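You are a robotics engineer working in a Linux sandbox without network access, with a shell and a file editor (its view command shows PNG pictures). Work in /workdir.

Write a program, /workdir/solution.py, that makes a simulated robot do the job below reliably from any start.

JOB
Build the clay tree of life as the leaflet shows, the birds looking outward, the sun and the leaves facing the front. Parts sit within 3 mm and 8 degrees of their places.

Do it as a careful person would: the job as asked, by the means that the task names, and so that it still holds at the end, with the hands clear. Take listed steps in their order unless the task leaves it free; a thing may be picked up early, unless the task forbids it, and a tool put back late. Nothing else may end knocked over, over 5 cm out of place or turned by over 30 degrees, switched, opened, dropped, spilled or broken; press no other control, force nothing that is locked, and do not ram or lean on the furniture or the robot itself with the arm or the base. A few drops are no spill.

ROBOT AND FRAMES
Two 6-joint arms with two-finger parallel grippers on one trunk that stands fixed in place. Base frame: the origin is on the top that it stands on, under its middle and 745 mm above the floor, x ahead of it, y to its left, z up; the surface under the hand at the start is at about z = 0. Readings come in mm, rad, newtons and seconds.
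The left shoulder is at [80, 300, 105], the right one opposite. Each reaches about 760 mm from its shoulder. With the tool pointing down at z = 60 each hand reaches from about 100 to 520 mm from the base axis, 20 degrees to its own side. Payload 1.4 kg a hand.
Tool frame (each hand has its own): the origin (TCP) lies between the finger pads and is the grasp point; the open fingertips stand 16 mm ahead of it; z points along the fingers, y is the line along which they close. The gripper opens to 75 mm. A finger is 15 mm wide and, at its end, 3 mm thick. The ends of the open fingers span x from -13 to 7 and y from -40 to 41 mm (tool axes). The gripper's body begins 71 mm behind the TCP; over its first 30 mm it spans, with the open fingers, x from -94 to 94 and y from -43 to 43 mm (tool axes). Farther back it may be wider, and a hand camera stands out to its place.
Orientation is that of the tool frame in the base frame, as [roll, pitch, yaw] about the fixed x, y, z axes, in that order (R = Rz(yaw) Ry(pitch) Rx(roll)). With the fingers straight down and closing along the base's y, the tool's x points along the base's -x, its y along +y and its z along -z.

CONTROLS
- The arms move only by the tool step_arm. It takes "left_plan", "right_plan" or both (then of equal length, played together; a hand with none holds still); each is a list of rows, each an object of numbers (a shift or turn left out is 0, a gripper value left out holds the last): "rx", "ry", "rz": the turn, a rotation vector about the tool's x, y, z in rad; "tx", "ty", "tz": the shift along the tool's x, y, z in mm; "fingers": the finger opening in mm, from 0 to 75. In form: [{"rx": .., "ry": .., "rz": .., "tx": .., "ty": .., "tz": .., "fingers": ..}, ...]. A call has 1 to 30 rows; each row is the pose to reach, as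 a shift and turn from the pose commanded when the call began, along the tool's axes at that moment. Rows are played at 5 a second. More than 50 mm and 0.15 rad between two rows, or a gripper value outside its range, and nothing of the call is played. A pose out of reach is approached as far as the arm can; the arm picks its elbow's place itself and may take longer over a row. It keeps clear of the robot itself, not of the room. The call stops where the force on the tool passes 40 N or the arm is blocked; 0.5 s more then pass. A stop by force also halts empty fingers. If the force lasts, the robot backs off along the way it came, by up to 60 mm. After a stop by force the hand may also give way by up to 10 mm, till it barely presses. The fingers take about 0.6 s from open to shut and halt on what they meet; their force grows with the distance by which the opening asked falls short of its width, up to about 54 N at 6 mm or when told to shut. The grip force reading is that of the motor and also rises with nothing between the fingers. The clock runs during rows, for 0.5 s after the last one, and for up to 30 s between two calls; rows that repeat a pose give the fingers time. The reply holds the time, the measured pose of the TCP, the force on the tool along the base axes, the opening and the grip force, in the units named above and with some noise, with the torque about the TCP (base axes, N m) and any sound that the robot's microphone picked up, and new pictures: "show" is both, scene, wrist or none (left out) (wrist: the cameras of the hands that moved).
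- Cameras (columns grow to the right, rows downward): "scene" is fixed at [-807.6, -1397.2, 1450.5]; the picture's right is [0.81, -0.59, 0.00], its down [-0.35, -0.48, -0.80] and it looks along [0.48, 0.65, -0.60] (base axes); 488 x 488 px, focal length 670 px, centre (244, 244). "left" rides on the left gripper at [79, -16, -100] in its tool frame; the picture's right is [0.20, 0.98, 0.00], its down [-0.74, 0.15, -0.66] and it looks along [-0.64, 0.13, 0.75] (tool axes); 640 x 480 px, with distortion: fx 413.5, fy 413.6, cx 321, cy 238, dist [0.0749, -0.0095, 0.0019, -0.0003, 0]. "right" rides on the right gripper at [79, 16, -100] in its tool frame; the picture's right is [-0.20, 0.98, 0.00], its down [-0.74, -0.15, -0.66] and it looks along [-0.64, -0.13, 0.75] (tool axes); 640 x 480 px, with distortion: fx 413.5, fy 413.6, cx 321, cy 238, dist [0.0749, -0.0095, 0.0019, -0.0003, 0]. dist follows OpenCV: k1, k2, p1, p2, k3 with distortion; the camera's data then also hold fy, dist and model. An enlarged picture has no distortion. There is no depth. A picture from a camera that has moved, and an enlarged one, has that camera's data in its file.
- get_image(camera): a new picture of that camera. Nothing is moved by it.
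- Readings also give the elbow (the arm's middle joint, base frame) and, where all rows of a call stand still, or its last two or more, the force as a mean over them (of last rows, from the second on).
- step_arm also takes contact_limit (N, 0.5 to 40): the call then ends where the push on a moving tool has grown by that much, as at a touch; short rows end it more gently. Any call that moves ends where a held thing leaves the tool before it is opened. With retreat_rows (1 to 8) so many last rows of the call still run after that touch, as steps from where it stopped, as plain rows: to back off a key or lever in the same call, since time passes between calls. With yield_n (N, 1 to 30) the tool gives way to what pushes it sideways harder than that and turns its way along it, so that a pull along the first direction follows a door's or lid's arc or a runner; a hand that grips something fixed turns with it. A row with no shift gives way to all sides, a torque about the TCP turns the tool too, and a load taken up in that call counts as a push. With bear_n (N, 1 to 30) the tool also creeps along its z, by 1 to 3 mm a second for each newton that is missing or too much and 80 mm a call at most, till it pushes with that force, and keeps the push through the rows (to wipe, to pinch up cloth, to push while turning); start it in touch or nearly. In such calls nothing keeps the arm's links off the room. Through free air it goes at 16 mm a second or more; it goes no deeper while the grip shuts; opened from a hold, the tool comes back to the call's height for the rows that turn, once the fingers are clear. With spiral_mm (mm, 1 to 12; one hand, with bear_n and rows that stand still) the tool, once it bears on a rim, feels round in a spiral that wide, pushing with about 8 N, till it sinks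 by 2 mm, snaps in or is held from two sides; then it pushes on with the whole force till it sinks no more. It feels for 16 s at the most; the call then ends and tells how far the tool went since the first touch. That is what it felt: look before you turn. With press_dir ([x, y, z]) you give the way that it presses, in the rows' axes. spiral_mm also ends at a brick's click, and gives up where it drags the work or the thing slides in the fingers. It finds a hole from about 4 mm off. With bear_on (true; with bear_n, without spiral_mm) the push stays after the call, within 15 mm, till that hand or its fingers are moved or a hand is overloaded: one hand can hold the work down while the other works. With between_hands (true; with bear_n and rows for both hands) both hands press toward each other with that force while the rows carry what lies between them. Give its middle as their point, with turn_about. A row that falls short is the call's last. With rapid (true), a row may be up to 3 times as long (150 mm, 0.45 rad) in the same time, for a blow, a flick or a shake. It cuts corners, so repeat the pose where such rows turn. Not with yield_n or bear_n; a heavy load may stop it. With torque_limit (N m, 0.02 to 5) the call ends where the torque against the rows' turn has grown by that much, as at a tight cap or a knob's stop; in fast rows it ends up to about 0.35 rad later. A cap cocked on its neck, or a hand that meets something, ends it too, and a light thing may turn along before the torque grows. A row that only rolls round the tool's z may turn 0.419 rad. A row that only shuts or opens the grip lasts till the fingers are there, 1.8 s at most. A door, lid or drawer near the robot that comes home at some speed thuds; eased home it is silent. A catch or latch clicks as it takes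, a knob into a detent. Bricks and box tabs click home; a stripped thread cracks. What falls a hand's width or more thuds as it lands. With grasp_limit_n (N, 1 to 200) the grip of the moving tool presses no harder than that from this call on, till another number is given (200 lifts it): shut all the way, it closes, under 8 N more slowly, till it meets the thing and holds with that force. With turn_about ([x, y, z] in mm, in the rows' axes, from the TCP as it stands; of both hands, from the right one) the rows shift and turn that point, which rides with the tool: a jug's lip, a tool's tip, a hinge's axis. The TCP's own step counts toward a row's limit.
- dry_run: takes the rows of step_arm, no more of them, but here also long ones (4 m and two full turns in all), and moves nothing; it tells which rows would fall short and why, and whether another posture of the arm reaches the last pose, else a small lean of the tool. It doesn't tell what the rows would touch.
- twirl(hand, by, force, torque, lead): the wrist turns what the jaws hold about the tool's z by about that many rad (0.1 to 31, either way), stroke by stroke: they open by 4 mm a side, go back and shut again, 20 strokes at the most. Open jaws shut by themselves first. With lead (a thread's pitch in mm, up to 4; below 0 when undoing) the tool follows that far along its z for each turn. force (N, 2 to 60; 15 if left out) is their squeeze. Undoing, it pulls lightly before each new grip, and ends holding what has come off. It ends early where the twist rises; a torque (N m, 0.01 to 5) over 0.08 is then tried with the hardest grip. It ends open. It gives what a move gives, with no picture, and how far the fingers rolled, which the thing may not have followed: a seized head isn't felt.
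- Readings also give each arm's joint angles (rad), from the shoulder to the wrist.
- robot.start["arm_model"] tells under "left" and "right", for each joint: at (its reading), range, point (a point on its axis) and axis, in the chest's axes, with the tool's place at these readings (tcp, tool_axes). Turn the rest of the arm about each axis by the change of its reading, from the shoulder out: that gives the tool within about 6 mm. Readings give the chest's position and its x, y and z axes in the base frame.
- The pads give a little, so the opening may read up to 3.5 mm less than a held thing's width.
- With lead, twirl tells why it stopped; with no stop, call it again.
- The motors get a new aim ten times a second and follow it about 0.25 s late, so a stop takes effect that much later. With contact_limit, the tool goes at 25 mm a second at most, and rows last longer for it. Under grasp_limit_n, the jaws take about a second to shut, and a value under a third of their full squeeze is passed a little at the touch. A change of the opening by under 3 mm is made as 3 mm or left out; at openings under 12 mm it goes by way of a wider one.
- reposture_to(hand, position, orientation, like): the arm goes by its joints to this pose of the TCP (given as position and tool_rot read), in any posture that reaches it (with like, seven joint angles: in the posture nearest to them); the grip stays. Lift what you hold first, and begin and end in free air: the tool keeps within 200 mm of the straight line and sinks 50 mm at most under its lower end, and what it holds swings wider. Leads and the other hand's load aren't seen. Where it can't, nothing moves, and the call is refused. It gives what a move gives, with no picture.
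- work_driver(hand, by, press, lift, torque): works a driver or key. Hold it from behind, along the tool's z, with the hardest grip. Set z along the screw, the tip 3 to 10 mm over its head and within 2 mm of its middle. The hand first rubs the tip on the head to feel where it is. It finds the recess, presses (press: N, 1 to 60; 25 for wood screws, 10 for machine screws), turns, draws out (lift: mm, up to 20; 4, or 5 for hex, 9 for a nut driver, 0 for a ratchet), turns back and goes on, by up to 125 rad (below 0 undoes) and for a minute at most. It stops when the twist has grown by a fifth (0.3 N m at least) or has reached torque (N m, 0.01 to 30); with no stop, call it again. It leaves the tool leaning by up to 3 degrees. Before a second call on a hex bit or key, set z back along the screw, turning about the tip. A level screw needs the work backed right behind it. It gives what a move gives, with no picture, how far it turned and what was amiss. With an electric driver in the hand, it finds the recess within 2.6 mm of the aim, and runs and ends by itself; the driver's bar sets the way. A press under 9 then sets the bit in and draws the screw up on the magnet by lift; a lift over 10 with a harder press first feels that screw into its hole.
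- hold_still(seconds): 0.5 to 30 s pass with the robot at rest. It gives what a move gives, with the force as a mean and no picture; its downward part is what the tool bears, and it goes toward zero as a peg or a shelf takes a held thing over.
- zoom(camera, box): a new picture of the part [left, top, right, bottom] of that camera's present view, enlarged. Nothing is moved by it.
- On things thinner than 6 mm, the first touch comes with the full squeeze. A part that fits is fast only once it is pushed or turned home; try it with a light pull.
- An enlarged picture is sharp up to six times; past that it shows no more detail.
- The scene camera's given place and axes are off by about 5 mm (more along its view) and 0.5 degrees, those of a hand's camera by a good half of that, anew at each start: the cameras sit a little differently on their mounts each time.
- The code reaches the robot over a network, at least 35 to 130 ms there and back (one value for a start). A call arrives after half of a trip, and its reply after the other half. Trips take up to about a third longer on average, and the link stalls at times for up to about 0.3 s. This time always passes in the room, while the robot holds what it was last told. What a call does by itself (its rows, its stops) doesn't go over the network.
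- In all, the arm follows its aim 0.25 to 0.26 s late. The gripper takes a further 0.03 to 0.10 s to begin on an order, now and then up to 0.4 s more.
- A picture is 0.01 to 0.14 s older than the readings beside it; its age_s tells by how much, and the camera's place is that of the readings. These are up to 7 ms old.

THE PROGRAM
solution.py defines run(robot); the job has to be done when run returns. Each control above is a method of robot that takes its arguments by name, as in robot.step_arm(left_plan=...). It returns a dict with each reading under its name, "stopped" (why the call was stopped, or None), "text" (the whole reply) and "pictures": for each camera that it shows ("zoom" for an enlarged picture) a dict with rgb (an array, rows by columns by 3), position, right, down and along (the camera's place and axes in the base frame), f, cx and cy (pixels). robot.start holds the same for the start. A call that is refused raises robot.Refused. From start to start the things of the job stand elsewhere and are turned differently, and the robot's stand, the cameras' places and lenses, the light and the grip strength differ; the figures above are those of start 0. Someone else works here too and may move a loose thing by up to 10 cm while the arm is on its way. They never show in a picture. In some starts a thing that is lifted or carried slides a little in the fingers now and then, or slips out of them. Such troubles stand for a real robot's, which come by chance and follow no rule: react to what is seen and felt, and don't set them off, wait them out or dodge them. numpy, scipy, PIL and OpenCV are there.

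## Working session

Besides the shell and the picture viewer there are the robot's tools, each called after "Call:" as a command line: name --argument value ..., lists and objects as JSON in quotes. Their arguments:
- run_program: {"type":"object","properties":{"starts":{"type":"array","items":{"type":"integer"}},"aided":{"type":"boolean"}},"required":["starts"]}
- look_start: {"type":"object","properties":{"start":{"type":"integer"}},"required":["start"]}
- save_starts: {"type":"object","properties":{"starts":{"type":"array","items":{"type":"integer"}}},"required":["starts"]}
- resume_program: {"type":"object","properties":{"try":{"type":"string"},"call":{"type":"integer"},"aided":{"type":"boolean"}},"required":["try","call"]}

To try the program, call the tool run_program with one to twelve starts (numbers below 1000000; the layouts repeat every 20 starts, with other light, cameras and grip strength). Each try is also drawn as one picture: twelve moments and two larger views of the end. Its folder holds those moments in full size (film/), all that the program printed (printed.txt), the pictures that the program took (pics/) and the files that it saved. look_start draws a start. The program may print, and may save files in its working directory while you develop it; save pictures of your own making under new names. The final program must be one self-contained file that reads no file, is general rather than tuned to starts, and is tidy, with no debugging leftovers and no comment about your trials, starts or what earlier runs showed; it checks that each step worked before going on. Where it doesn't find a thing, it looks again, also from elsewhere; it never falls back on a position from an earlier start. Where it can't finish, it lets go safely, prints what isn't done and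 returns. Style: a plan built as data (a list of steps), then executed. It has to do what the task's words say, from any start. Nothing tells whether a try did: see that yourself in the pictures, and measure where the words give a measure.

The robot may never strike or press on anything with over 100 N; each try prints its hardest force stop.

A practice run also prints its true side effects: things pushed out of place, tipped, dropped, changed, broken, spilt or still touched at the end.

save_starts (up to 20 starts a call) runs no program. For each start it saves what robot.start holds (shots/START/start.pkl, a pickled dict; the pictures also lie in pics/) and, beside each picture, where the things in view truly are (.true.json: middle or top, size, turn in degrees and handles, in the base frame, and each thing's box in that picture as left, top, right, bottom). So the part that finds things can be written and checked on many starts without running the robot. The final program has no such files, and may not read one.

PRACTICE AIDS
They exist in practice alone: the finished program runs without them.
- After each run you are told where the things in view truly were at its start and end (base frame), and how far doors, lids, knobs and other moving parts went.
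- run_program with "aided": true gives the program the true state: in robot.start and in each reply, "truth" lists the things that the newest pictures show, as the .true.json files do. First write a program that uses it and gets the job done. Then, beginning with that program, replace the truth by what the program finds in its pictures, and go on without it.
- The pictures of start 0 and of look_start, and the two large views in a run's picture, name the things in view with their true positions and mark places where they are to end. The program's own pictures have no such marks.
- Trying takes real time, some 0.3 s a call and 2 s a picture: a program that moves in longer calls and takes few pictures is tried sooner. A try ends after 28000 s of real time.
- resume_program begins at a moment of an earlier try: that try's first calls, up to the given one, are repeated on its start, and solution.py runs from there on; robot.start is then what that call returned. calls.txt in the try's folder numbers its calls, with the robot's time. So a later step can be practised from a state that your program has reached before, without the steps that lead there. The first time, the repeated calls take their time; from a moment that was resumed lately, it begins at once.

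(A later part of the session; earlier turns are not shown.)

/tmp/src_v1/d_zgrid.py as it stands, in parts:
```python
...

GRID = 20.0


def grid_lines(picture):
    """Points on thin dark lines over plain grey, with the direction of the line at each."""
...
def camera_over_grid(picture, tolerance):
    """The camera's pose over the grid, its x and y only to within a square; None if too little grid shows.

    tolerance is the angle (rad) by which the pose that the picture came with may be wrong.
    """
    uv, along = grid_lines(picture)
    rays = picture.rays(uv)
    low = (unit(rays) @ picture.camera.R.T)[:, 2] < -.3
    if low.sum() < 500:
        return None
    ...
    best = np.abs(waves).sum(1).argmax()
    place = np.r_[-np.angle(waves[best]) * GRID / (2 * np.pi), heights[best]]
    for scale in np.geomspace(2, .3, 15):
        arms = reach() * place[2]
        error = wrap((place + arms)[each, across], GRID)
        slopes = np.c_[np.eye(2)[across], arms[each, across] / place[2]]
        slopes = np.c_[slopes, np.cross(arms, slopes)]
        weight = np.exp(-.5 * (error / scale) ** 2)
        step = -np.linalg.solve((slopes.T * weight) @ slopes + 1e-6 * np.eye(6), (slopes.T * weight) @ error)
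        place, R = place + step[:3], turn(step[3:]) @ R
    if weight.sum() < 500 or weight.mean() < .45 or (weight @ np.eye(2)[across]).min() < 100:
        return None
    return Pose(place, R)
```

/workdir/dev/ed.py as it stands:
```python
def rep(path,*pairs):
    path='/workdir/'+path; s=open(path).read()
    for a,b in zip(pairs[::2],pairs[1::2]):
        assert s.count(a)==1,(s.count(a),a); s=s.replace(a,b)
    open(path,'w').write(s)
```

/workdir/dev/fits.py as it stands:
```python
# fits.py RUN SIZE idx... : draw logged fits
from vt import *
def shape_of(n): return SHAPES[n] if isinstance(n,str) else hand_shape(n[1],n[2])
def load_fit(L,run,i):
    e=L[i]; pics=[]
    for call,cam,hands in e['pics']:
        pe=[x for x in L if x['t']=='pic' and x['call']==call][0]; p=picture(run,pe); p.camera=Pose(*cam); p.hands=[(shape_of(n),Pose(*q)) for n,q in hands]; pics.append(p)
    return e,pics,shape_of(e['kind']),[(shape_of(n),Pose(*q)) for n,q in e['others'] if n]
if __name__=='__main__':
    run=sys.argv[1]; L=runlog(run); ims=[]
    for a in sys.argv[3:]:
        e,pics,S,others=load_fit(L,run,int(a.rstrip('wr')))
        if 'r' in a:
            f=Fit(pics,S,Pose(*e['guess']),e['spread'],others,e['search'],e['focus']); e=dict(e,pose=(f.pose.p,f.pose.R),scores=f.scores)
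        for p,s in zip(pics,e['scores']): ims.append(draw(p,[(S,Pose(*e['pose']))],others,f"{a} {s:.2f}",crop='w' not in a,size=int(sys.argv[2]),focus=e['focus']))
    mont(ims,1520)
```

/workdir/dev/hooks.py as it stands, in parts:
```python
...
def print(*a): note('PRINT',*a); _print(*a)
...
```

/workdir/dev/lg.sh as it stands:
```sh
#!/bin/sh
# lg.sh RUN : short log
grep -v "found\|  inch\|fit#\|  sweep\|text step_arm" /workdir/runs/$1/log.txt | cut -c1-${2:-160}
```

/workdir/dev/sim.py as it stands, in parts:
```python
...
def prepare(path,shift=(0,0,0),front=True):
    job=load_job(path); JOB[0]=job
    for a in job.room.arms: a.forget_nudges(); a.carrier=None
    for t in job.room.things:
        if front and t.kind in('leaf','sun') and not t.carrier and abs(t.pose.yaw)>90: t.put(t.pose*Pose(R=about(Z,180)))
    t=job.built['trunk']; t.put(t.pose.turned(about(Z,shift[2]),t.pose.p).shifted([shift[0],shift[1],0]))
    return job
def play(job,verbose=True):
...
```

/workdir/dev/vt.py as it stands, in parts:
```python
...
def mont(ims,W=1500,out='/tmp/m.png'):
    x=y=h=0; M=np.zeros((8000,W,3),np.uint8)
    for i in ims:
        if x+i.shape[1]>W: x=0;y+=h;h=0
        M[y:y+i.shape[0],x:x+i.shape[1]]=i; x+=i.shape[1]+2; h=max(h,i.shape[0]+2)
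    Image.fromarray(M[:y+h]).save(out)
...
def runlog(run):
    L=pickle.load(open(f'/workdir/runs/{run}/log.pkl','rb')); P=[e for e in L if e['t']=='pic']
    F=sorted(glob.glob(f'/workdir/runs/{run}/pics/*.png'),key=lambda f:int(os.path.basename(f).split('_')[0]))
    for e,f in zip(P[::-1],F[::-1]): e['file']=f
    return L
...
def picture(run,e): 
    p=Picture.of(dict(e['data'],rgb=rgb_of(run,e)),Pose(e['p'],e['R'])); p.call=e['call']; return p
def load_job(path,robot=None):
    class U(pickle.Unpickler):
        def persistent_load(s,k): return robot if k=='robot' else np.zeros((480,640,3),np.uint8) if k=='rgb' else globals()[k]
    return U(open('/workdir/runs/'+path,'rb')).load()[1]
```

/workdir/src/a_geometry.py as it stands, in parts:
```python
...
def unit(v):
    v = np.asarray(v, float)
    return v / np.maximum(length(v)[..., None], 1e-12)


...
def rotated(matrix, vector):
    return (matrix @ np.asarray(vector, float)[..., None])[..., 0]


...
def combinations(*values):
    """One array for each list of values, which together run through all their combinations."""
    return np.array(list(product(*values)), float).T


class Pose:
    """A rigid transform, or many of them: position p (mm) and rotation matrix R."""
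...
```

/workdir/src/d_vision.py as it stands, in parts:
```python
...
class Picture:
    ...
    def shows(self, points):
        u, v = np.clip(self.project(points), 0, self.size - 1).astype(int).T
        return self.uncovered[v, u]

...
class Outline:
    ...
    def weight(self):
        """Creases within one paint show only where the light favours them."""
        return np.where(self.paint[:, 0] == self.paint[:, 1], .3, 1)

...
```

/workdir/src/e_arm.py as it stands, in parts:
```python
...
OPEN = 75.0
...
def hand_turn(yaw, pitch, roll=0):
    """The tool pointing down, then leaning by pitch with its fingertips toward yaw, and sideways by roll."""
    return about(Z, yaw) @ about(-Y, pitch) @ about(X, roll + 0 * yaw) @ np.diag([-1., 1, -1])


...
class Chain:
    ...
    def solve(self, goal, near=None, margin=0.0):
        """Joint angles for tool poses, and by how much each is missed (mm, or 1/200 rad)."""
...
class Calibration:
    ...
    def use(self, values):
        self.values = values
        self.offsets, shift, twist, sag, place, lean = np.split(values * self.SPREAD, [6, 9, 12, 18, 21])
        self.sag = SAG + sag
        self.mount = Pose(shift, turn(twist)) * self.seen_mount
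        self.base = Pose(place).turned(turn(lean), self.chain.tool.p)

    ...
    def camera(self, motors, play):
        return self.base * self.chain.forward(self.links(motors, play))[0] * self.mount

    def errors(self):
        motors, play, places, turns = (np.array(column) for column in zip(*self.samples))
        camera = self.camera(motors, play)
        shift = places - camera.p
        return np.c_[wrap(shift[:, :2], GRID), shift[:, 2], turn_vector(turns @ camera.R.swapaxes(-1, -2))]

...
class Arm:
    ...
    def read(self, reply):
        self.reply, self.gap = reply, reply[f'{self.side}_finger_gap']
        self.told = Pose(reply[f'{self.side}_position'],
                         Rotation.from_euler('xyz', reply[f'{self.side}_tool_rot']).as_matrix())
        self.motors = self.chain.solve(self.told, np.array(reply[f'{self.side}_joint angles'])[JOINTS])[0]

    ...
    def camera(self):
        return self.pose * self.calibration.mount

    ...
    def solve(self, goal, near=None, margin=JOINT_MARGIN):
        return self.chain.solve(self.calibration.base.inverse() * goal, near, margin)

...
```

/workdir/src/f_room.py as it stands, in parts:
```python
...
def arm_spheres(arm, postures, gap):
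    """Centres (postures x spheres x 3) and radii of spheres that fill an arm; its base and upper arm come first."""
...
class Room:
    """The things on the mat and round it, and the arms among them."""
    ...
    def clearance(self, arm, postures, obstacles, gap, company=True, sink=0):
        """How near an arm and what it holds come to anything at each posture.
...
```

View /workdir/start0/pics/000_scene.png

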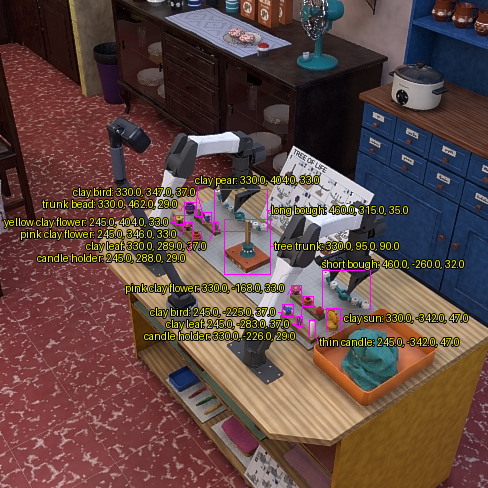

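```bash
cd /workdir/dev; cat > /tmp/t1.py <<'E'
import sys; sys.path.insert(0,'/workdir/dev')
__name__='x'
exec(open('/workdir/dev/sim.py').read())
job=prepare('016_start21/state_9.pkl'); room=job.room
_v=Room.view
def view(self,arm,target,distances,cost,avoid=()):
    yaw, pitch, roll, row, distance = combinations(range(-180, 180, 15), range(-10, 60, 10), (-25, 0, 25),(-.45, -.2, .05), distances)
    turns, mount = hand_turn(yaw, pitch, roll), arm.calibration.mount
    sight = rotated(turns @ mount.R, unit(np.outer(row, Y) + Z)) * distance[:, None]
    postures, miss = arm.solve(Pose(target - sight - turns @ mount.p, turns))
    print('target',target,'reach',(miss<1).sum(),len(miss))
    obstacles, other = self.obstacles(), self.other(arm)
    theirs, their_radii = arm_spheres(other, np.reshape(avoid, (-1, 6)),other.gap)
    theirs, their_radii = theirs.reshape(-1, 3), np.tile(their_radii, len(theirs))
    R=[]
    for k in np.flatnonzero(miss<1):
        line = target - np.outer(np.arange(35, distance[k] - 40, 5), unit(sight[k]))
        centres, radii = arm_spheres(arm, postures[k][None], OPEN)
        R.append([obstacles.query(line)[0].min(),(cdist(line, theirs) - their_radii).min(),self.clearance(arm, postures[k], obstacles, OPEN, company=False)[0],(cdist(centres[0], theirs) - their_radii - radii[:, None]).min(),*(-sight[k])])
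    R=np.array(R); ok=R[:,:4]>[7,7,20,55]; print(ok.sum(0),ok.all(1).sum()); print(R[ok[:,[0,2,3]].all(1)][np.argsort(-R[ok[:,[0,2,3]].all(1)][:,1])][:10])
    sys.exit()
Room.view=view
play(job)
E
OMP_NUM_THREADS=1 python3 /tmp/t1.py
```

```text
target [313.04  93.98 162.01] reach 666 6048
[666   0 474 176] 0
[[  26.84   -0.92   60.61  104.89 -117.92 -327.55   36.11]
 [  18.08   -0.99   38.14  137.93  -64.39 -340.3   -50.5 ]
 [  29.5    -1.01  162.52   78.24    1.39 -321.17  139.1 ]
 [  28.08   -1.23  132.32  111.78  -78.5  -322.23  111.84]
 [  26.64   -1.37   46.52  177.71 -167.55 -393.21   47.03]
 [  26.64   -1.37   68.32  102.87 -136.38 -320.06   38.28]
 [  26.99   -1.39   71.61  184.34 -150.   -395.49   77.38]
 [  26.99   -1.39   95.05  105.27 -122.09 -321.91   62.99]
 [  26.37   -1.58   52.44  144.02  114.38 -326.91  -50.5 ]
 [  27.     -1.6    44.54   75.2    84.98 -265.29   28.27]]
```

```bash
cd /workdir; dev/lg.sh 016_start23 170 | sed -n '1,200p' | grep -n "" | sed -n '22,75p'
```

```text
22:[160]  SIGHT xy [-0.8 -0.9] over 2.64 lean [0.2 0. ] yaw -0.00 offsets [-1.9 0.8 0.8] [-0.4 -0.9 1.2] gap 25.00
23:[165]  SIGHT xy [1.2 -0. ] over 3.33 lean [0. -0.] yaw -0.00 offsets [-2.4 1.2 0.6] [-0.2 -0.9 1.4] gap 25.00
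24:[168]  SIGHT xy [-1.7 -0.1] over 2.00 lean [0.1 -0.2] yaw 0.00 offsets [-2.  0.9 0.4] [-0.4 -0.9 1.3] gap 25.00
25:[172]  SIGHT xy [-0.2 0.2] over 3.05 lean [-0.2 0. ] yaw -0.00 offsets [-2.3 1.1 0.2] [-0.4 -0.8 1.3] gap 25.00
26:[175]  SIGHT xy [-0.4 0.1] over -4.16 lean [0. 0.1] yaw 0.00 offsets [-2.  1.  0.1] [-0.5 -0.8 1.3] gap 25.00
27:[180]  CHECK xy [-0.3 -0.2] over 0.57 lean [-0.7 -0.2] yaw 0.00 offsets [-1.9 1.3 0.4] [-0.6 -0.9 1.3] gap 39.90
28:[180] STATE 2 call 180 real 938 cpu 143 {'reposture_to': 1, 'step_arm': 662, 'get_image': 42, 'zoom': 25}
29:[180] STEP long bough
30:[180] TAKE long bough [460.2 315.4  0.3] left yaw -75 -> -75 pitch 45 cost 5.20
31:[187]   fingers 0 gap 35.50 force 16.20
32:[189]  HOLD moved [-0.2 -0. -0.1] [-0.2 0.  0. ] gap 35.50
33:[191]  watcher at [-196.1 -288.4 -18.7] own [-56.3 124.1 51.8]
34:[193]  SIGHT xy [-2.6 -3.7] over 5.42 lean [0.1 -0.2] yaw 0.29 offsets [2.2 -4.8 -8. ] [-6.4 -3.1 -2.2] gap 35.50
35:[198]  SIGHT xy [-1.2 1.7] over 1.12 lean [1.1 -0.4] yaw 0.36 offsets [2.3 -4.5 -8.2] [-6.4 -3.2 -1. ] gap 35.50
36:[201]  SIGHT xy [-1.8 -0.3] over 2.23 lean [0.2 0. ] yaw -0.36 offsets [1.7 -4.3 -8.6] [-6.1 -3.3 -1.7] gap 35.50
37:[206]  SIGHT xy [0.5 0.4] over 2.28 lean [-0.1 0. ] yaw -0.08 offsets [1.5 -3.9 -9.3] [-5.9 -3.4 -2. ] gap 35.30
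38:[209]  SIGHT xy [-1.1 1.7] over -8.26 lean [0.6 -0.2] yaw -0.31 offsets [1.2 -3.8 -9.4] [-5.7 -3.4 -2. ] gap 35.30
39:[215] PRINT Setback: the long bough is not to be seen at its seat.
40:[215] STATE c215 call 215 real 1158 cpu 167 {'reposture_to': 1, 'step_arm': 846, 'get_image': 42, 'zoom': 37}
41:[216]   fingers None gap 51.20 force 0.00
42:[217]   fingers None gap 75.00 force 0.10
43:[328] area [[228.9 -399. ]
44: [508.  585.8]]
45:[328] STATE 0 call 328 real 1683 cpu 280 {'reposture_to': 1, 'step_arm': 1224, 'get_image': 76, 'zoom': 37}
46:[328] STEP pear
47:[328] TAKE pear [299.2 135.7 20.6] right yaw 14 -> 15 pitch 55 cost 6.07
48:[334]   fingers 0 gap 23.10 force 15.20
49:[336]  HOLD moved [-1.  0.6 -0.6] [-0.5 -0.2 0.7] gap 23.10
50:[337]  watcher at [-27.9 262.7 98. ] own [-128.5 -14.8  41.1]
51:[339]  SIGHT xy [-0.4 -0.3] over 14.61 lean [1.1 2.1] yaw 0.00 offsets [0. -2.4 -2.2] [1.2 2.3 0.5] gap 23.10
52:[343]  SIGHT xy [-0.1 -2.2] over 1.79 lean [-0.2 0. ] yaw -0.00 offsets [-0.4 -2.1 -2.8] [1.6 2.2 0.7] gap 22.90
53:[347]  SIGHT xy [0.1 0.1] over 1.85 lean [-0.2 -0. ] yaw 0.00 offsets [-0.5 -1.8 -2.4] [1.6 2.1 0.7] gap 22.90
54:[350]  SIGHT xy [-1. -0.] over -7.56 lean [-0.1 -0. ] yaw -0.00 offsets [-0.5 -1.7 -2.7] [1.7 2. 0.8] gap 22.90
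55:[355]  CHECK xy [-1.  0.4] over 0.27 lean [0.9 0.5] yaw 0.00 offsets [-0.6 -1.4 -2.5] [1.8 1.9 0.8] gap 37.80
56:[355] STATE 1 call 355 real 1812 cpu 289 {'reposture_to': 1, 'step_arm': 1336, 'get_image': 76, 'zoom': 46}
57:[355] STEP apple
58:[355] PRINT Setback: no grip brings the apple to its place.
59:[355] STATE c355 call 355 real 1819 cpu 295 {'reposture_to': 1, 'step_arm': 1336, 'get_image': 76, 'zoom': 46}
60:[356]   fingers None gap 75.00 force 0.10
61:[357]   fingers None gap 37.80 force 0.00
62:[357] STEP apple
63:[357] PRINT Setback: no grip brings the apple to its place.
64:[357] STATE c357 call 357 real 1832 cpu 301 {'reposture_to': 1, 'step_arm': 1343, 'get_image': 76, 'zoom': 46}
65:[358]   fingers None gap 75.00 force 0.10
66:[359]   fingers None gap 37.80 force 0.10
67:[359] STEP apple
68:[359] PRINT Setback: no grip brings the apple to its place.
69:[359] STATE c359 call 359 real 1847 cpu 308 {'reposture_to': 1, 'step_arm': 1352, 'get_image': 76, 'zoom': 46}
70:[360]   fingers None gap 75.00 force 0.10
71:[361]   fingers None gap 37.80 force 0.00
72:[361] STEP apple
73:[361] PRINT Setback: no grip brings the apple to its place.
74:[361] STATE c361 call 361 real 1863 cpu 314 {'reposture_to': 1, 'step_arm': 1361, 'get_image': 76, 'zoom': 46}
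75:[362]   fingers None gap 75.00 force 0.10
```

```bash
cd /workdir; grep -n "" runs/016_start23/log.txt | sed -n '/\[209\]/,/\[331\]/p' | cut -c1-150 | grep -v "sweep\|text" | head -70; grep "trunk\|long" runs/016_start23/truth.txt | tail -22
```

```text
399:[209]  fit#515 long bough 0.57 d [0.7 -2. -0. ] [-0.6 -0.4 -0.7]
400:[209]  fit#516 trunk 0.93 d [1.8 -3.4 0. ] [-0.1 -0.1 0.1]
401:[209]  fit#517 trunk 0.74 d [-3.3 -4.6 0. ] [0.5 0.8 0.1]
402:[209]  fit#518 long bough 0.61 d [-2.4 -2.5 -0.4] [0.6 1.6 0.8]
403:[209]  SIGHT xy [-1.1 1.7] over -8.26 lean [0.6 -0.2] yaw -0.31 offsets [1.2 -3.8 -9.4] [-5.7 -3.4 -2. ] gap 35.30
406:[211]   inch left off [0.6 -1.2 1.1] deg 0.49 F [0.7 -0.4 -2.5]
409:[213]   inch left off [2.  1. -2.4] deg 0.24 F [0.3 0.1 -0.5]
410:[215]  fit#521 long bough 0.17 d [-0.2 -0.3 -0.2] [0.  0. -0.2]
411:[215]  fit#522 long bough 0.17 d [-0.2 -0.3 -0.2] [0.  0. -0.2]
412:[215]  fit#523 long bough 0.17 d [-1.1 1. -2.3] [-0.4 -0.  0.3]
413:[215]  fit#524 trunk 0.60 d [1.3 -2.3 0.9] [-0.  0.1 0.1]
414:[215]  fit#525 trunk 0.61 d [-2.8 -4. -1.5] [0.2 0.4 0.1]
415:[215]  fit#526 long bough 0.13 d [-1.3 1.1 -0.4] [-0.2 -0.  0.5]
416:[215]  fit#527 long bough 0.14 d [-2.1 0.3 -1.5] [0.5 -0.1 0.5]
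417:[215] PRINT Setback: the long bough is not to be seen at its seat.
418:[215] STATE c215 call 215 real 1158 cpu 167 {'reposture_to': 1, 'step_arm': 846, 'get_image': 42, 'zoom': 37}
420:[216]   fingers None gap 51.20 force 0.00
422:[217]   fingers None gap 75.00 force 0.10
546:[328]   found trunk [333.  95.7 -0. ] yaw 0.06 tilt 0.00
547:[328]   found pear [299.2 135.7 20.6] yaw -136.05 tilt 0.46
548:[328]   found apple [299.1 56.  16.4] yaw 0.08 tilt 0.20
549:[328]   found leaf [331.1 289.  17.2] yaw -178.77 tilt 1.05
550:[328]   found pink flower [245.5 346.3 17.7] yaw 0.14 tilt 0.61
551:[328]   found holder [245.6 288.6 15.7] yaw 0.64 tilt 0.16
552:[328]   found holder [350.7 -225.3  15.5] yaw -0.49 tilt 0.12
553:[328]   found bead [330.7 462.9 -0.1] yaw -5.96 tilt 0.34
554:[328]   found short bough [480.3 -259.6  0.3] yaw -0.02 tilt 0.09
555:[328]   found sun [351.2 -341.2  -0.8] yaw -0.02 tilt 0.27
556:[328]   found yellow flower [245.5 404.2 17.5] yaw 0.13 tilt 0.64
557:[328]   found yellow flower [255.6 -167.8  14.9] yaw -0.06 tilt 0.60
558:[328]   found bird [330.8 346.1 17.8] yaw -0.42 tilt 1.42
559:[328]   found bird [245.6 -225.1  17.5] yaw 0.21 tilt 0.84
560:[328]   found candle [246. 462.6 -0.6] yaw 16.80 tilt 0.63
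561:[328]   found candle [515.4 158.2  0. ] yaw -1.80 tilt 0.76
562:[328] area [[228.9 -399. ]
563: [508.  585.8]]
564:[328] STATE 0 call 328 real 1683 cpu 280 {'reposture_to': 1, 'step_arm': 1224, 'get_image': 76, 'zoom': 37}
565:[328] STEP pear
566:[328] TAKE pear [299.2 135.7 20.6] right yaw 14 -> 15 pitch 55 cost 6.07
570:[331]  fit#791 pear 0.64 d [3.7 1.3 2.4] [1.4 -0. -0.3]
[1] tree trunk ((330.0, 95.0, 90.0), -90.0, 0)
[1] long bough ((460.0, 315.0, 35.0), -90.0, 0)
[1] trunk bead ((330.0, 462.0, 29.0), -90.0, 0)
[187] long bough ((458.0, 314.0, 35.0), -90.0, 0)
[188] long bough ((460.0, 314.0, 64.0), -90.0, 0)
[191] long bough ((330.0, 92.0, 210.0), -90.0, 1)
[194] long bough ((332.0, 96.0, 211.0), -90.0, 0)
[195] long bough ((332.0, 96.0, 212.0), -91.0, 0)
[196] long bough ((331.0, 97.0, 206.0), -91.0, 1)
[199] long bough ((330.0, 96.0, 208.0), -91.0, 0)
[202] long bough ((330.0, 96.0, 209.0), -91.0, 0)
[203] long bough ((331.0, 96.0, 207.0), -91.0, 0)
[204] long bough ((332.0, 96.0, 208.0), -91.0, 0)
[207] long bough ((331.0, 97.0, 198.0), -91.0, 0)
[210] long bough ((332.0, 95.0, 137.0), -91.0, 0)
[211] long bough ((332.0, 96.0, 106.0), -91.0, 1)
[212] long bough ((332.0, 95.0, 95.0), -91.0, 0)
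```

```bash
cd /workdir; grep "found" runs/016_start23/log.txt | head -19 | cut -c1-80; cd dev; python3 fits.py 016_start23 500 521w 524w 526w 525w 515w 518w
```

```text
[111]   found trunk [333.2 95.6 -0. ] yaw -0.01 tilt 0.00
[111]   found pear [330.8 405.  16.2] yaw 6.25 tilt 0.98
[111]   found apple [350.8 -283.7  15.7] yaw 3.96 tilt 1.86
[111]   found long bough [460.2 315.4  0.3] yaw 0.04 tilt 0.25
[111]   found leaf [330.7 288.6 17.8] yaw -1.62 tilt 0.33
[111]   found pink flower [245.8 348.5 16.3] yaw 0.11 tilt 0.17
[111]   found pink flower [344.4 -167.4  17.2] yaw -0.04 tilt 0.60
[111]   found holder [245.9 288.6 15.5] yaw 1.68 tilt 0.46
[111]   found holder [343.6 -225.  17.1] yaw 1.22 tilt 1.38
[111]   found bead [330.6 463.5  0.7] yaw -6.14 tilt 0.91
[111]   found short bough [473.9 -259.4  -0.2] yaw 0.08 tilt 0.39
[111]   found yellow flower [245.6 407.1 16.2] yaw 0.09 tilt 0.44
[111]   found yellow flower [259.3 -167.7  16.7] yaw 0.06 tilt 0.29
[111]   found bird [331.3 347.1 16.8] yaw -0.04 tilt 1.03
[111]   found bird [258.4 -225.8  15.1] yaw 0.19 tilt 0.41
[111]   found candle [245.6 459.7  0.5] yaw 3.53 tilt 3.15
[111]   found candle [264.7 -341.8  0.3] yaw -2.98 tilt 0.69
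[328]   found trunk [333.  95.7 -0. ] yaw 0.06 tilt 0.00
[328]   found pear [299.2 135.7 20.6] yaw -136.05 tilt 0.46
```

View /tmp/m.png

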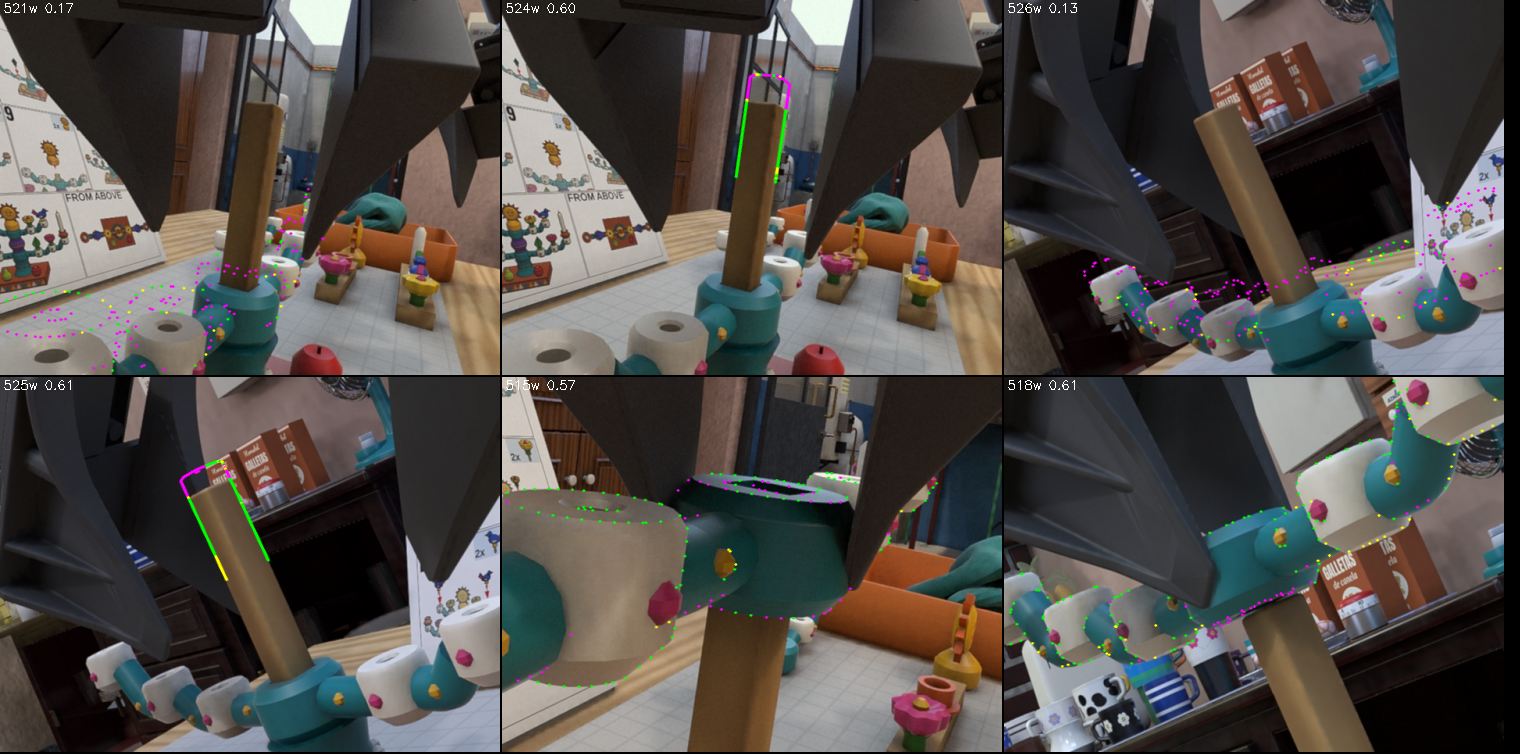

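```bash
cd /workdir/dev; cat > /tmp/t2.py <<'E'
exec(open('/workdir/dev/vt.py').read())
for n in range(20,28):
    job=load_job(f'016_start{n}/state_0.pkl' if n!=23 else '016_start23/state_1.pkl')
    for a in job.room.arms:
        c=a.calibration; c.use(c.values); e=c.errors()
        print(n,a.side,len(e),'rms',np.sqrt((e[:,:3]**2).mean(0)),np.sqrt((e[:,3:]**2).mean(0))*1e3,'max',np.abs(e[:,:3]).max().round(1),'base',(c.values*c.SPREAD)[18:21],'|v|',np.abs(c.values).max().round(1))
        if n==23 and a.side=='right': print(np.c_[e[:,:3],e[:,3:]*1e3,np.array([s[2] for s in c.samples])])
E
python3 /tmp/t2.py
```

```text
20 left 10 rms [0.98 1.04 0.45] [2.48 2.93 1.76] max 2.9 base [-12.15  -2.99  -3.89] |v| 1.1
20 right 8 rms [0.92 1.91 0.27] [4.24 2.34 1.92] max 4.8 base [-14.27   0.79  -5.38] |v| 1.1
21 left 10 rms [0.68 0.43 0.39] [1.14 2.68 2.59] max 1.5 base [-8.56  2.74 -1.75] |v| 1.7
21 right 11 rms [0.77 0.48 0.26] [1.17 1.98 1.53] max 1.5 base [-4.83 -3.02 -4.69] |v| 2.8
22 left 10 rms [0.94 0.52 0.32] [1.62 2.55 1.48] max 2.1 base [-2.32  2.82 -5.02] |v| 1.6
22 right 26 rms [0.82 1.44 1.47] [3.53 8.05 1.85] max 7.0 base [-5.26 -3.69 -3.87] |v| 1.1
23 left 37 rms [1.66 2.25 1.71] [11.72  5.42  2.47] max 9.7 base [-2.42 -3.13 -2.78] |v| 1.3
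23 right 38 rms [4.73 1.66 1.11] [4.02 7.17 2.44] max 9.5 base [20.05  1.   -1.97] |v| 4.8
[[  5.18  -0.14  -0.43  -0.97   5.69  -2.02 -10.8    8.91 364.41]
 [ -1.58   0.85  -0.04   4.26  -1.42  -2.75  -1.16  -5.18 333.06]
 [ -9.45   0.74   1.48  -0.46   4.32  -2.34   1.39   4.5  316.51]
 [  2.51   0.98  -0.48  -4.42  -4.92  -2.05  -4.46   9.83 335.76]
 [ -6.4   -2.59   0.46   5.34   0.05   1.22  -2.29  11.64 410.77]
 [  6.7    4.45   2.15 -11.2   17.73  -1.23  29.64  12.24 379.  ]
 [ -7.09  -1.85  -0.1    1.17  -0.45  -2.56   0.97  -4.66 345.61]
 [  4.77  -1.41   0.04   2.92   0.63   1.09  -9.19   4.34 360.85]
 [ -3.79  -0.5   -0.3   -2.06  -4.38  -0.21  11.99   0.14 380.55]
 [ -6.51  -1.46   1.01  -3.29  10.11  -0.1   16.08   9.37 351.  ]
 [ -1.36  -0.23   1.2    0.16  -3.73  -0.84   0.04  19.68 437.44]
 [ -2.72  -0.72  -0.86  -2.72  -5.4   -3.18 -19.14 -13.85 365.31]
 [ -1.28   0.94   0.95   0.88  -6.16  -0.09   2.38  15.28 428.68]
 [  7.78  -3.22  -0.26   2.66  -3.89  -1.54 -13.91   8.91 409.14]
 [ -4.24  -1.84   0.5   -3.42  -0.38  -0.83   3.79  14.43 377.25]
 [  1.17   0.44  -1.65  -9.47   2.23  -0.24  12.09  23.54 318.42]
 [  0.66   2.54   1.3   -4.03 -20.21  -4.65   3.44   7.44 309.85]
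 [ -1.46  -0.24   0.91  -0.55   5.34  -0.36   1.71   1.87 329.61]
 [  1.98   0.5   -0.92  -2.53   9.09   0.41 -19.55   0.42 353.2 ]
 [  4.77  -0.32   0.05  -0.39   3.45  -1.8   -1.33  16.86 357.71]
 [ -0.96   2.3   -0.58   0.99  -1.55   0.27   0.31   7.72 340.24]
 [ -8.59  -0.79  -0.68   4.43   7.51   1.94  -0.23  13.92 357.18]
 [  6.99  -0.49   0.14   0.7   -6.73   1.97  10.86  -8.68 411.74]
 [  0.39   2.84  -0.21  -2.44   5.7    0.05  -6.41   9.54 343.07]
 [  7.88   0.92   0.07   0.03  -8.66  -5.17   0.25   6.39 315.6 ]
 [  7.84  -2.23  -0.27   0.42  -8.97   2.03 -24.88   7.09 407.89]
 [ -2.15   0.71   0.75   4.19   0.02   0.52  14.64  12.22 351.04]
 [  3.11   1.46   0.02  -1.96  -7.41  -5.39  10.93 -14.64 304.55]
 [ -1.81   0.09  -0.26  -4.89  -2.86  -1.47  -3.12  10.12 337.63]
 [ -0.    -1.13   0.15   2.92 -11.01  -4.7   -1.15   4.67 332.98]
 [ -0.89  -1.38  -0.66  -8.39  -4.47  -2.33  -6.65 -25.34 422.87]
 [  3.02   0.47   0.51   5.24 -12.54  -4.59   0.02  -0.35 308.7 ]
 [  1.44   1.17  -2.06   3.18   9.16   2.29  -5.21   2.64 349.32]
 [  0.22   0.17  -1.01  -3.49   0.2    1.18  -5.    14.52 352.93]
 [ -9.33  -2.56   0.55   4.22   0.69  -0.19  -0.89  -6.84 378.  ]
 [  4.41   3.16   4.49  -5.57   8.33  -1.2    9.27  18.13 353.03]
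 [  1.62   0.69  -0.75  -1.68  -0.3    3.15   3.07  -7.02 398.49]
 [ -1.77  -1.09  -0.69  -2.27  -0.13  -4.37   5.17   7.07 334.15]]
24 left 11 rms [1.26 0.53 0.57] [1.53 3.75 3.16] max 2.9 base [-5.19  2.41 -3.96] |v| 1.6
24 right 11 rms [0.54 1.96 0.6 ] [5.47 0.85 2.35] max 5.1 base [-11.45  -0.99  -3.05] |v| 2.5
25 left 12 rms [1.25 0.83 0.46] [2.23 3.62 2.48] max 2.7 base [-4.63 -1.77 -0.87] |v| 1.3
25 right 13 rms [1.06 1.76 0.96] [5.99 2.58 1.24] max 5.8 base [-0.73 11.64 -7.92] |v| 2.7
26 left 10 rms [0.83 0.7  0.29] [1.47 2.38 1.08] max 1.9 base [ 0.89  3.88 -8.71] |v| 2.5
26 right 10 rms [0.59 1.26 0.29] [2.56 1.44 1.95] max 3.3 base [-3.22 -2.61 -0.54] |v| 1.2
27 left 11 rms [1.41 0.7  0.56] [1.46 3.07 1.75] max 3.0 base [-3.47  0.08 -2.88] |v| 1.2
27 right 9 rms [1.32 0.59 1.3 ] [1.4  4.04 1.69] max 3.7 base [-11.35  -4.54  -1.79] |v| 1.8
```

```bash
cd /workdir; grep "^\[193\]\|^\[198\]" runs/016_start23/log.txt | cut -c1-150; cd dev; python3 fits.py 016_start23 500 $(grep "^\[193\]" ../runs/016_start23/log.txt | grep -o "fit#[0-9]*" | sed 's/fit#//; s/$/w/' | head -6)
```

```text
[193]  fit#458 long bough 0.54 d [0. -0. -0.] [0. -0.1 -0. ]
[193]  fit#459 long bough 0.54 d [0. -0. -0.] [0. -0.1 -0. ]
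[193]  fit#460 long bough 0.54 d [0. -0. -0.] [0. -0.1 -0. ]
[193]  fit#461 long bough 0.16 d [-1.7 1.7 -4.4] [-4.3 0.5 0.5]
[193]  fit#462 long bough 0.19 d [1.5 0. 2.6] [4.  0.3 -0.5]
[193]  fit#463 long bough 0.10 d [-3.2 -0.8 -2.8] [0.4 -1.1 0.6]
[193]  fit#464 long bough 0.11 d [-5.8 -1.4 -2.2] [-2.3 -0.9 1.3]
[193]  fit#465 long bough 0.08 d [1.3 2.3 -3.8] [-0.7 0.7 -0.6]
[193]  fit#466 long bough 0.11 d [0.5 3.3 -2.9] [-2.4 0.1 -0.1]
[193]  fit#467 trunk 0.79 d [0.7 1. 0.6] [-0. -0.1 0. ]
[193]  fit#468 trunk 0.64 d [2.3 -3.2 2.5] [0.4 0.6 0. ]
[193]  fit#469 long bough 0.14 d [-0.4 1.2 -4.2] [-0.3 0.3 0.5]
[193]  fit#470 long bough 0.35 d [ 1.6  0.9 -10.3] [-0.8 -0.2 0.2]
[193]  SIGHT xy [-2.6 -3.7] over 5.42 lean [0.1 -0.2] yaw 0.29 offsets [2.2 -4.8 -8. ] [-6.4 -3.1 -2.2] gap 35.50
[198]  fit#473 long bough 0.39 d [0.2 -0.5 0.4] [-0.3 0.6 0. ]
[198]  fit#474 long bough 0.39 d [0.2 -0.5 0.4] [-0.3 0.6 0. ]
[198]  fit#475 long bough 0.39 d [0.2 -0.5 0.4] [-0.3 0.6 0. ]
[198]  fit#476 long bough 0.11 d [2.3 -0.  2.4] [-0.3 0.5 0. ]
[198]  fit#477 long bough 0.11 d [-2.5 -0.3 -1.5] [-0.1 -0.5 0.9]
[198]  fit#478 long bough 0.12 d [-1.  0.1 -1.3] [0.2 0.3 -0.3]
[198]  fit#479 long bough 0.12 d [-2.9 -0.1 -0.3] [-0.6 -0.6 -0.5]
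[198]  fit#480 long bough 0.07 d [1.4 1.9 -2.6] [-0.7 0.1 -0.7]
[198]  fit#481 long bough 0.10 d [0.  0.7 -0.9] [-0.6 -0.1 0.2]
[198]  fit#482 trunk 0.88 d [2.1 -6.6 0. ] [-0.2 -0.1 0.2]
[198]  fit#483 trunk 0.62 d [-2.9 -3.8 -2.4] [0.5 0.7 0.1]
[198]  fit#484 long bough 0.60 d [-1.4 -2.3 -0.7] [0.6 1.5 0.8]
[198]  SIGHT xy [-1.2 1.7] over 1.12 lean [1.1 -0.4] yaw 0.36 offsets [2.3 -4.5 -8.2] [-6.4 -3.2 -1. ] gap 35.50
```

View /tmp/m.png

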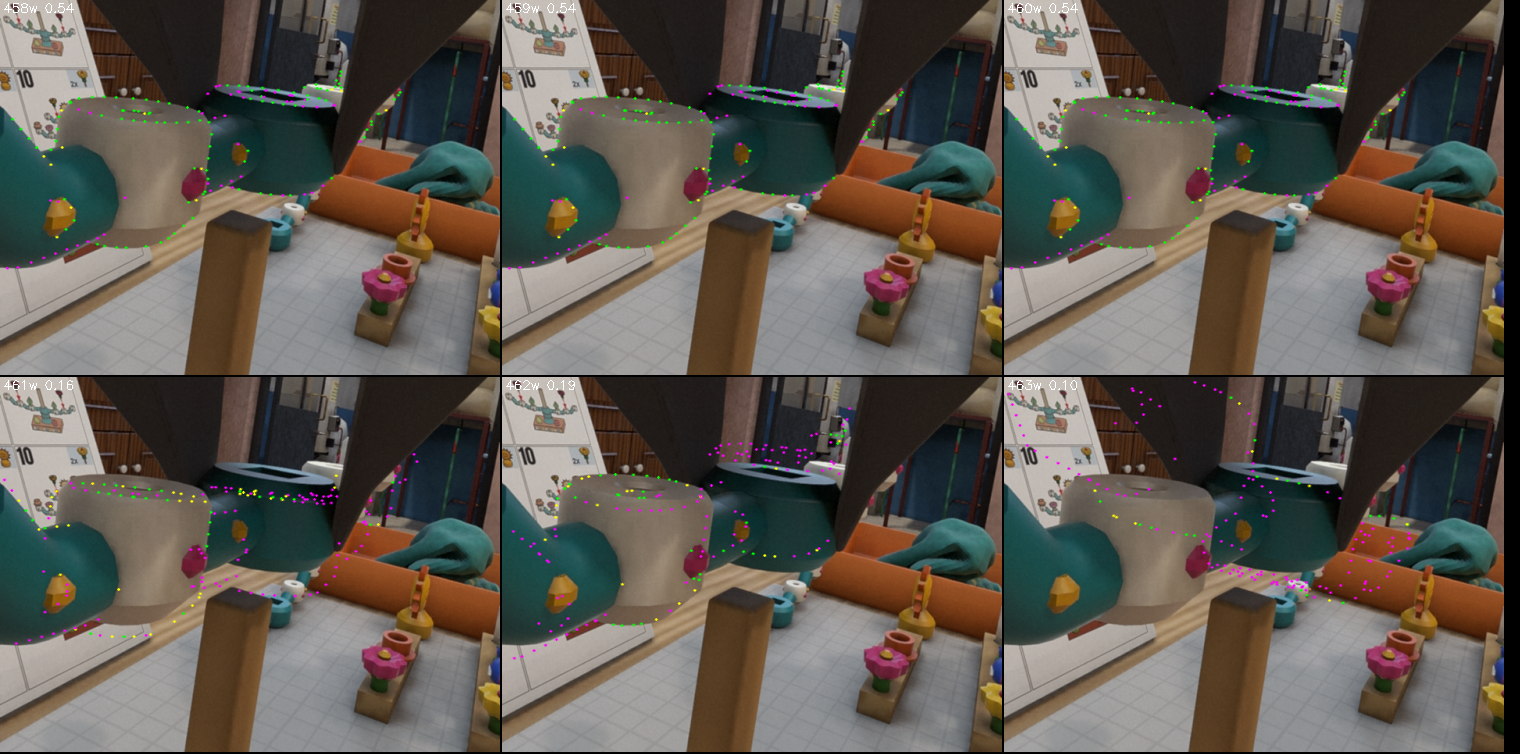

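```bash
cd /workdir/dev; cat > cal_data.py <<'E'
# cache of the first survey's pictures of some runs: cal_data.py RUN...
exec(open('/workdir/dev/vt.py').read())
def first_tour(run,side,n=12):
    L=runlog(run); P=[e for e in L if e['t']=='pic' and e['side']==side and 'dist' in e['data']]
    return P[:n]
E
cat > /tmp/t3.py <<'E'
exec(open('/workdir/dev/cal_data.py').read())
ims=[]
for e in first_tour('016_start23','right'):
    p=picture('016_start23',e); uv,al=grid_lines(p); s=camera_over_grid(p,.1)
    im=np.clip(p.rgb,0,255).astype(np.uint8).copy()
    for u in uv.astype(int): im[u[1],u[0]]=(255,0,0) if s else (0,0,255)
    cv2.putText(im,f'{len(uv)}',(5,20),0,.7,(0,255,0),2)
    ims.append(cv2.resize(im,None,fx=.59,fy=.59,interpolation=cv2.INTER_AREA))
mont(ims,1530)
E
python3 /tmp/t3.py
```

```text
(no output)
```

View /tmp/m.png

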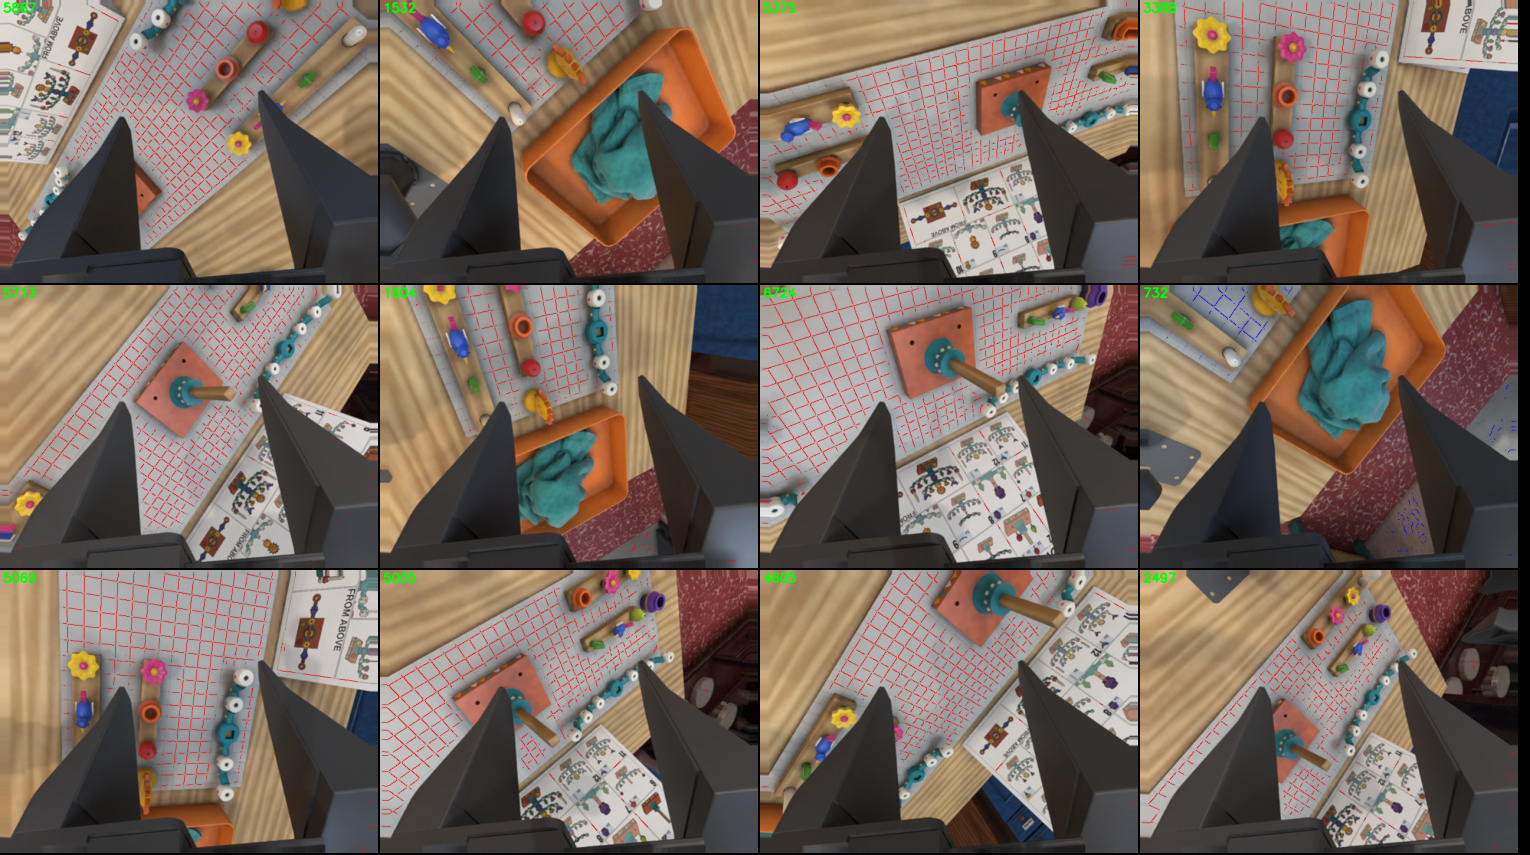

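```bash
cd /workdir/dev; cat > /tmp/e1.py <<'E'
from ed import rep
rep('src/d_zgrid.py',
'''GRID = 20.0
''','''GRID = 20.0
# A camera's pose as the grid shows it, the way from there to the middle of the grid in view, and the pose's covariance.
GridView = namedtuple('GridView', 'camera reach doubt')
''',
'''"""The camera's pose over the grid, its x and y only to within a square; None if too little grid shows.''',
'''"""The GridView of a picture, its x and y only to within a square; None if too little grid shows.''',
'''        step = -np.linalg.solve((slopes.T * weight) @ slopes + 1e-6 * np.eye(6), (slopes.T * weight) @ error)
''','''        doubt = np.linalg.inv((slopes.T * weight) @ slopes + 1e-6 * np.eye(6))
        step = -doubt @ (slopes.T * weight) @ error
''',
'''    return Pose(place, R)
''','''    return GridView(Pose(place, R), weight @ arms / weight.sum(), doubt)
''')
E
PYTHONPATH=. python3 /tmp/e1.py
cat > /tmp/t4.py <<'E'
exec(open('/workdir/dev/cal_data.py').read())
D={}
for n in range(20,28):
    run=f'016_start{n}'; job=load_job(run+('/state_0.pkl' if n!=23 else '/state_1.pkl'))
    for a in job.room.arms:
        S=[]
        for e in first_tour(run,a.side):
            s=camera_over_grid(picture(run,e),.1)
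            if s: S.append((e['motors'],e['play'],s.camera.p,s.camera.R,s.reach,s.doubt))
        D[n,a.side]=S
pickle.dump(D,open('/tmp/grid_views.pkl','wb'))
for k in [(23,'right'),(20,'right')]:
    for s in D[k]: print(np.sqrt(np.diag(s[5]))*[1,1,1,1e3,1e3,1e3],s[4])
E
OMP_NUM_THREADS=1 python3 /tmp/t4.py
```

```text
[0.26 0.24 0.2  0.64 0.57 0.31] [  91.8  180.4 -364.4]
[1.75 3.27 0.7  9.69 5.19 0.83] [  62.43  -41.02 -333.1 ]
[0.17 0.18 0.21 0.34 0.56 0.3 ] [ 253.32   86.91 -316.51]
[0.55 0.49 0.35 1.28 1.67 0.46] [ 137.25    6.62 -335.78]
[0.36 0.22 0.2  0.46 0.87 0.21] [ 135.98   67.23 -410.78]
[1.91 0.65 0.94 1.43 5.05 1.02] [ 142.31  -62.62 -378.88]
[0.2  0.15 0.16 0.36 0.6  0.22] [ 142.35   46.82 -345.61]
[0.48 0.36 0.18 0.92 1.29 0.29] [  75.95   20.92 -360.85]
[0.2  0.25 0.16 0.53 0.52 0.28] [ 160.47   23.37 -380.55]
[0.26 0.27 0.35 0.63 0.91 0.3 ] [ 216.84  -38.58 -350.98]
[0.36 0.36 0.27 0.67 0.83 0.35] [ 211.52   63.97 -437.46]
[0.36 0.4  0.3  1.03 0.88 0.39] [  98.54  163.18 -364.05]
[0.43 0.25 0.22 0.52 1.04 0.25] [ 135.18   54.78 -410.87]
[0.39 0.34 0.14 0.9  1.03 0.32] [  58.45    4.99 -359.01]
[0.35 0.17 0.26 0.4  1.07 0.24] [ 146.66   31.38 -348.94]
[0.18 0.19 0.22 0.35 0.6  0.31] [ 247.25   85.65 -318.51]
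[1.46 0.63 0.27 1.61 3.72 0.59] [  22.7    -9.9  -384.79]
[0.36 0.33 0.24 0.7  0.98 0.32] [ 151.67   31.42 -381.65]
[0.24 0.27 0.22 0.59 0.65 0.3 ] [ 173.94  -13.05 -398.28]
```

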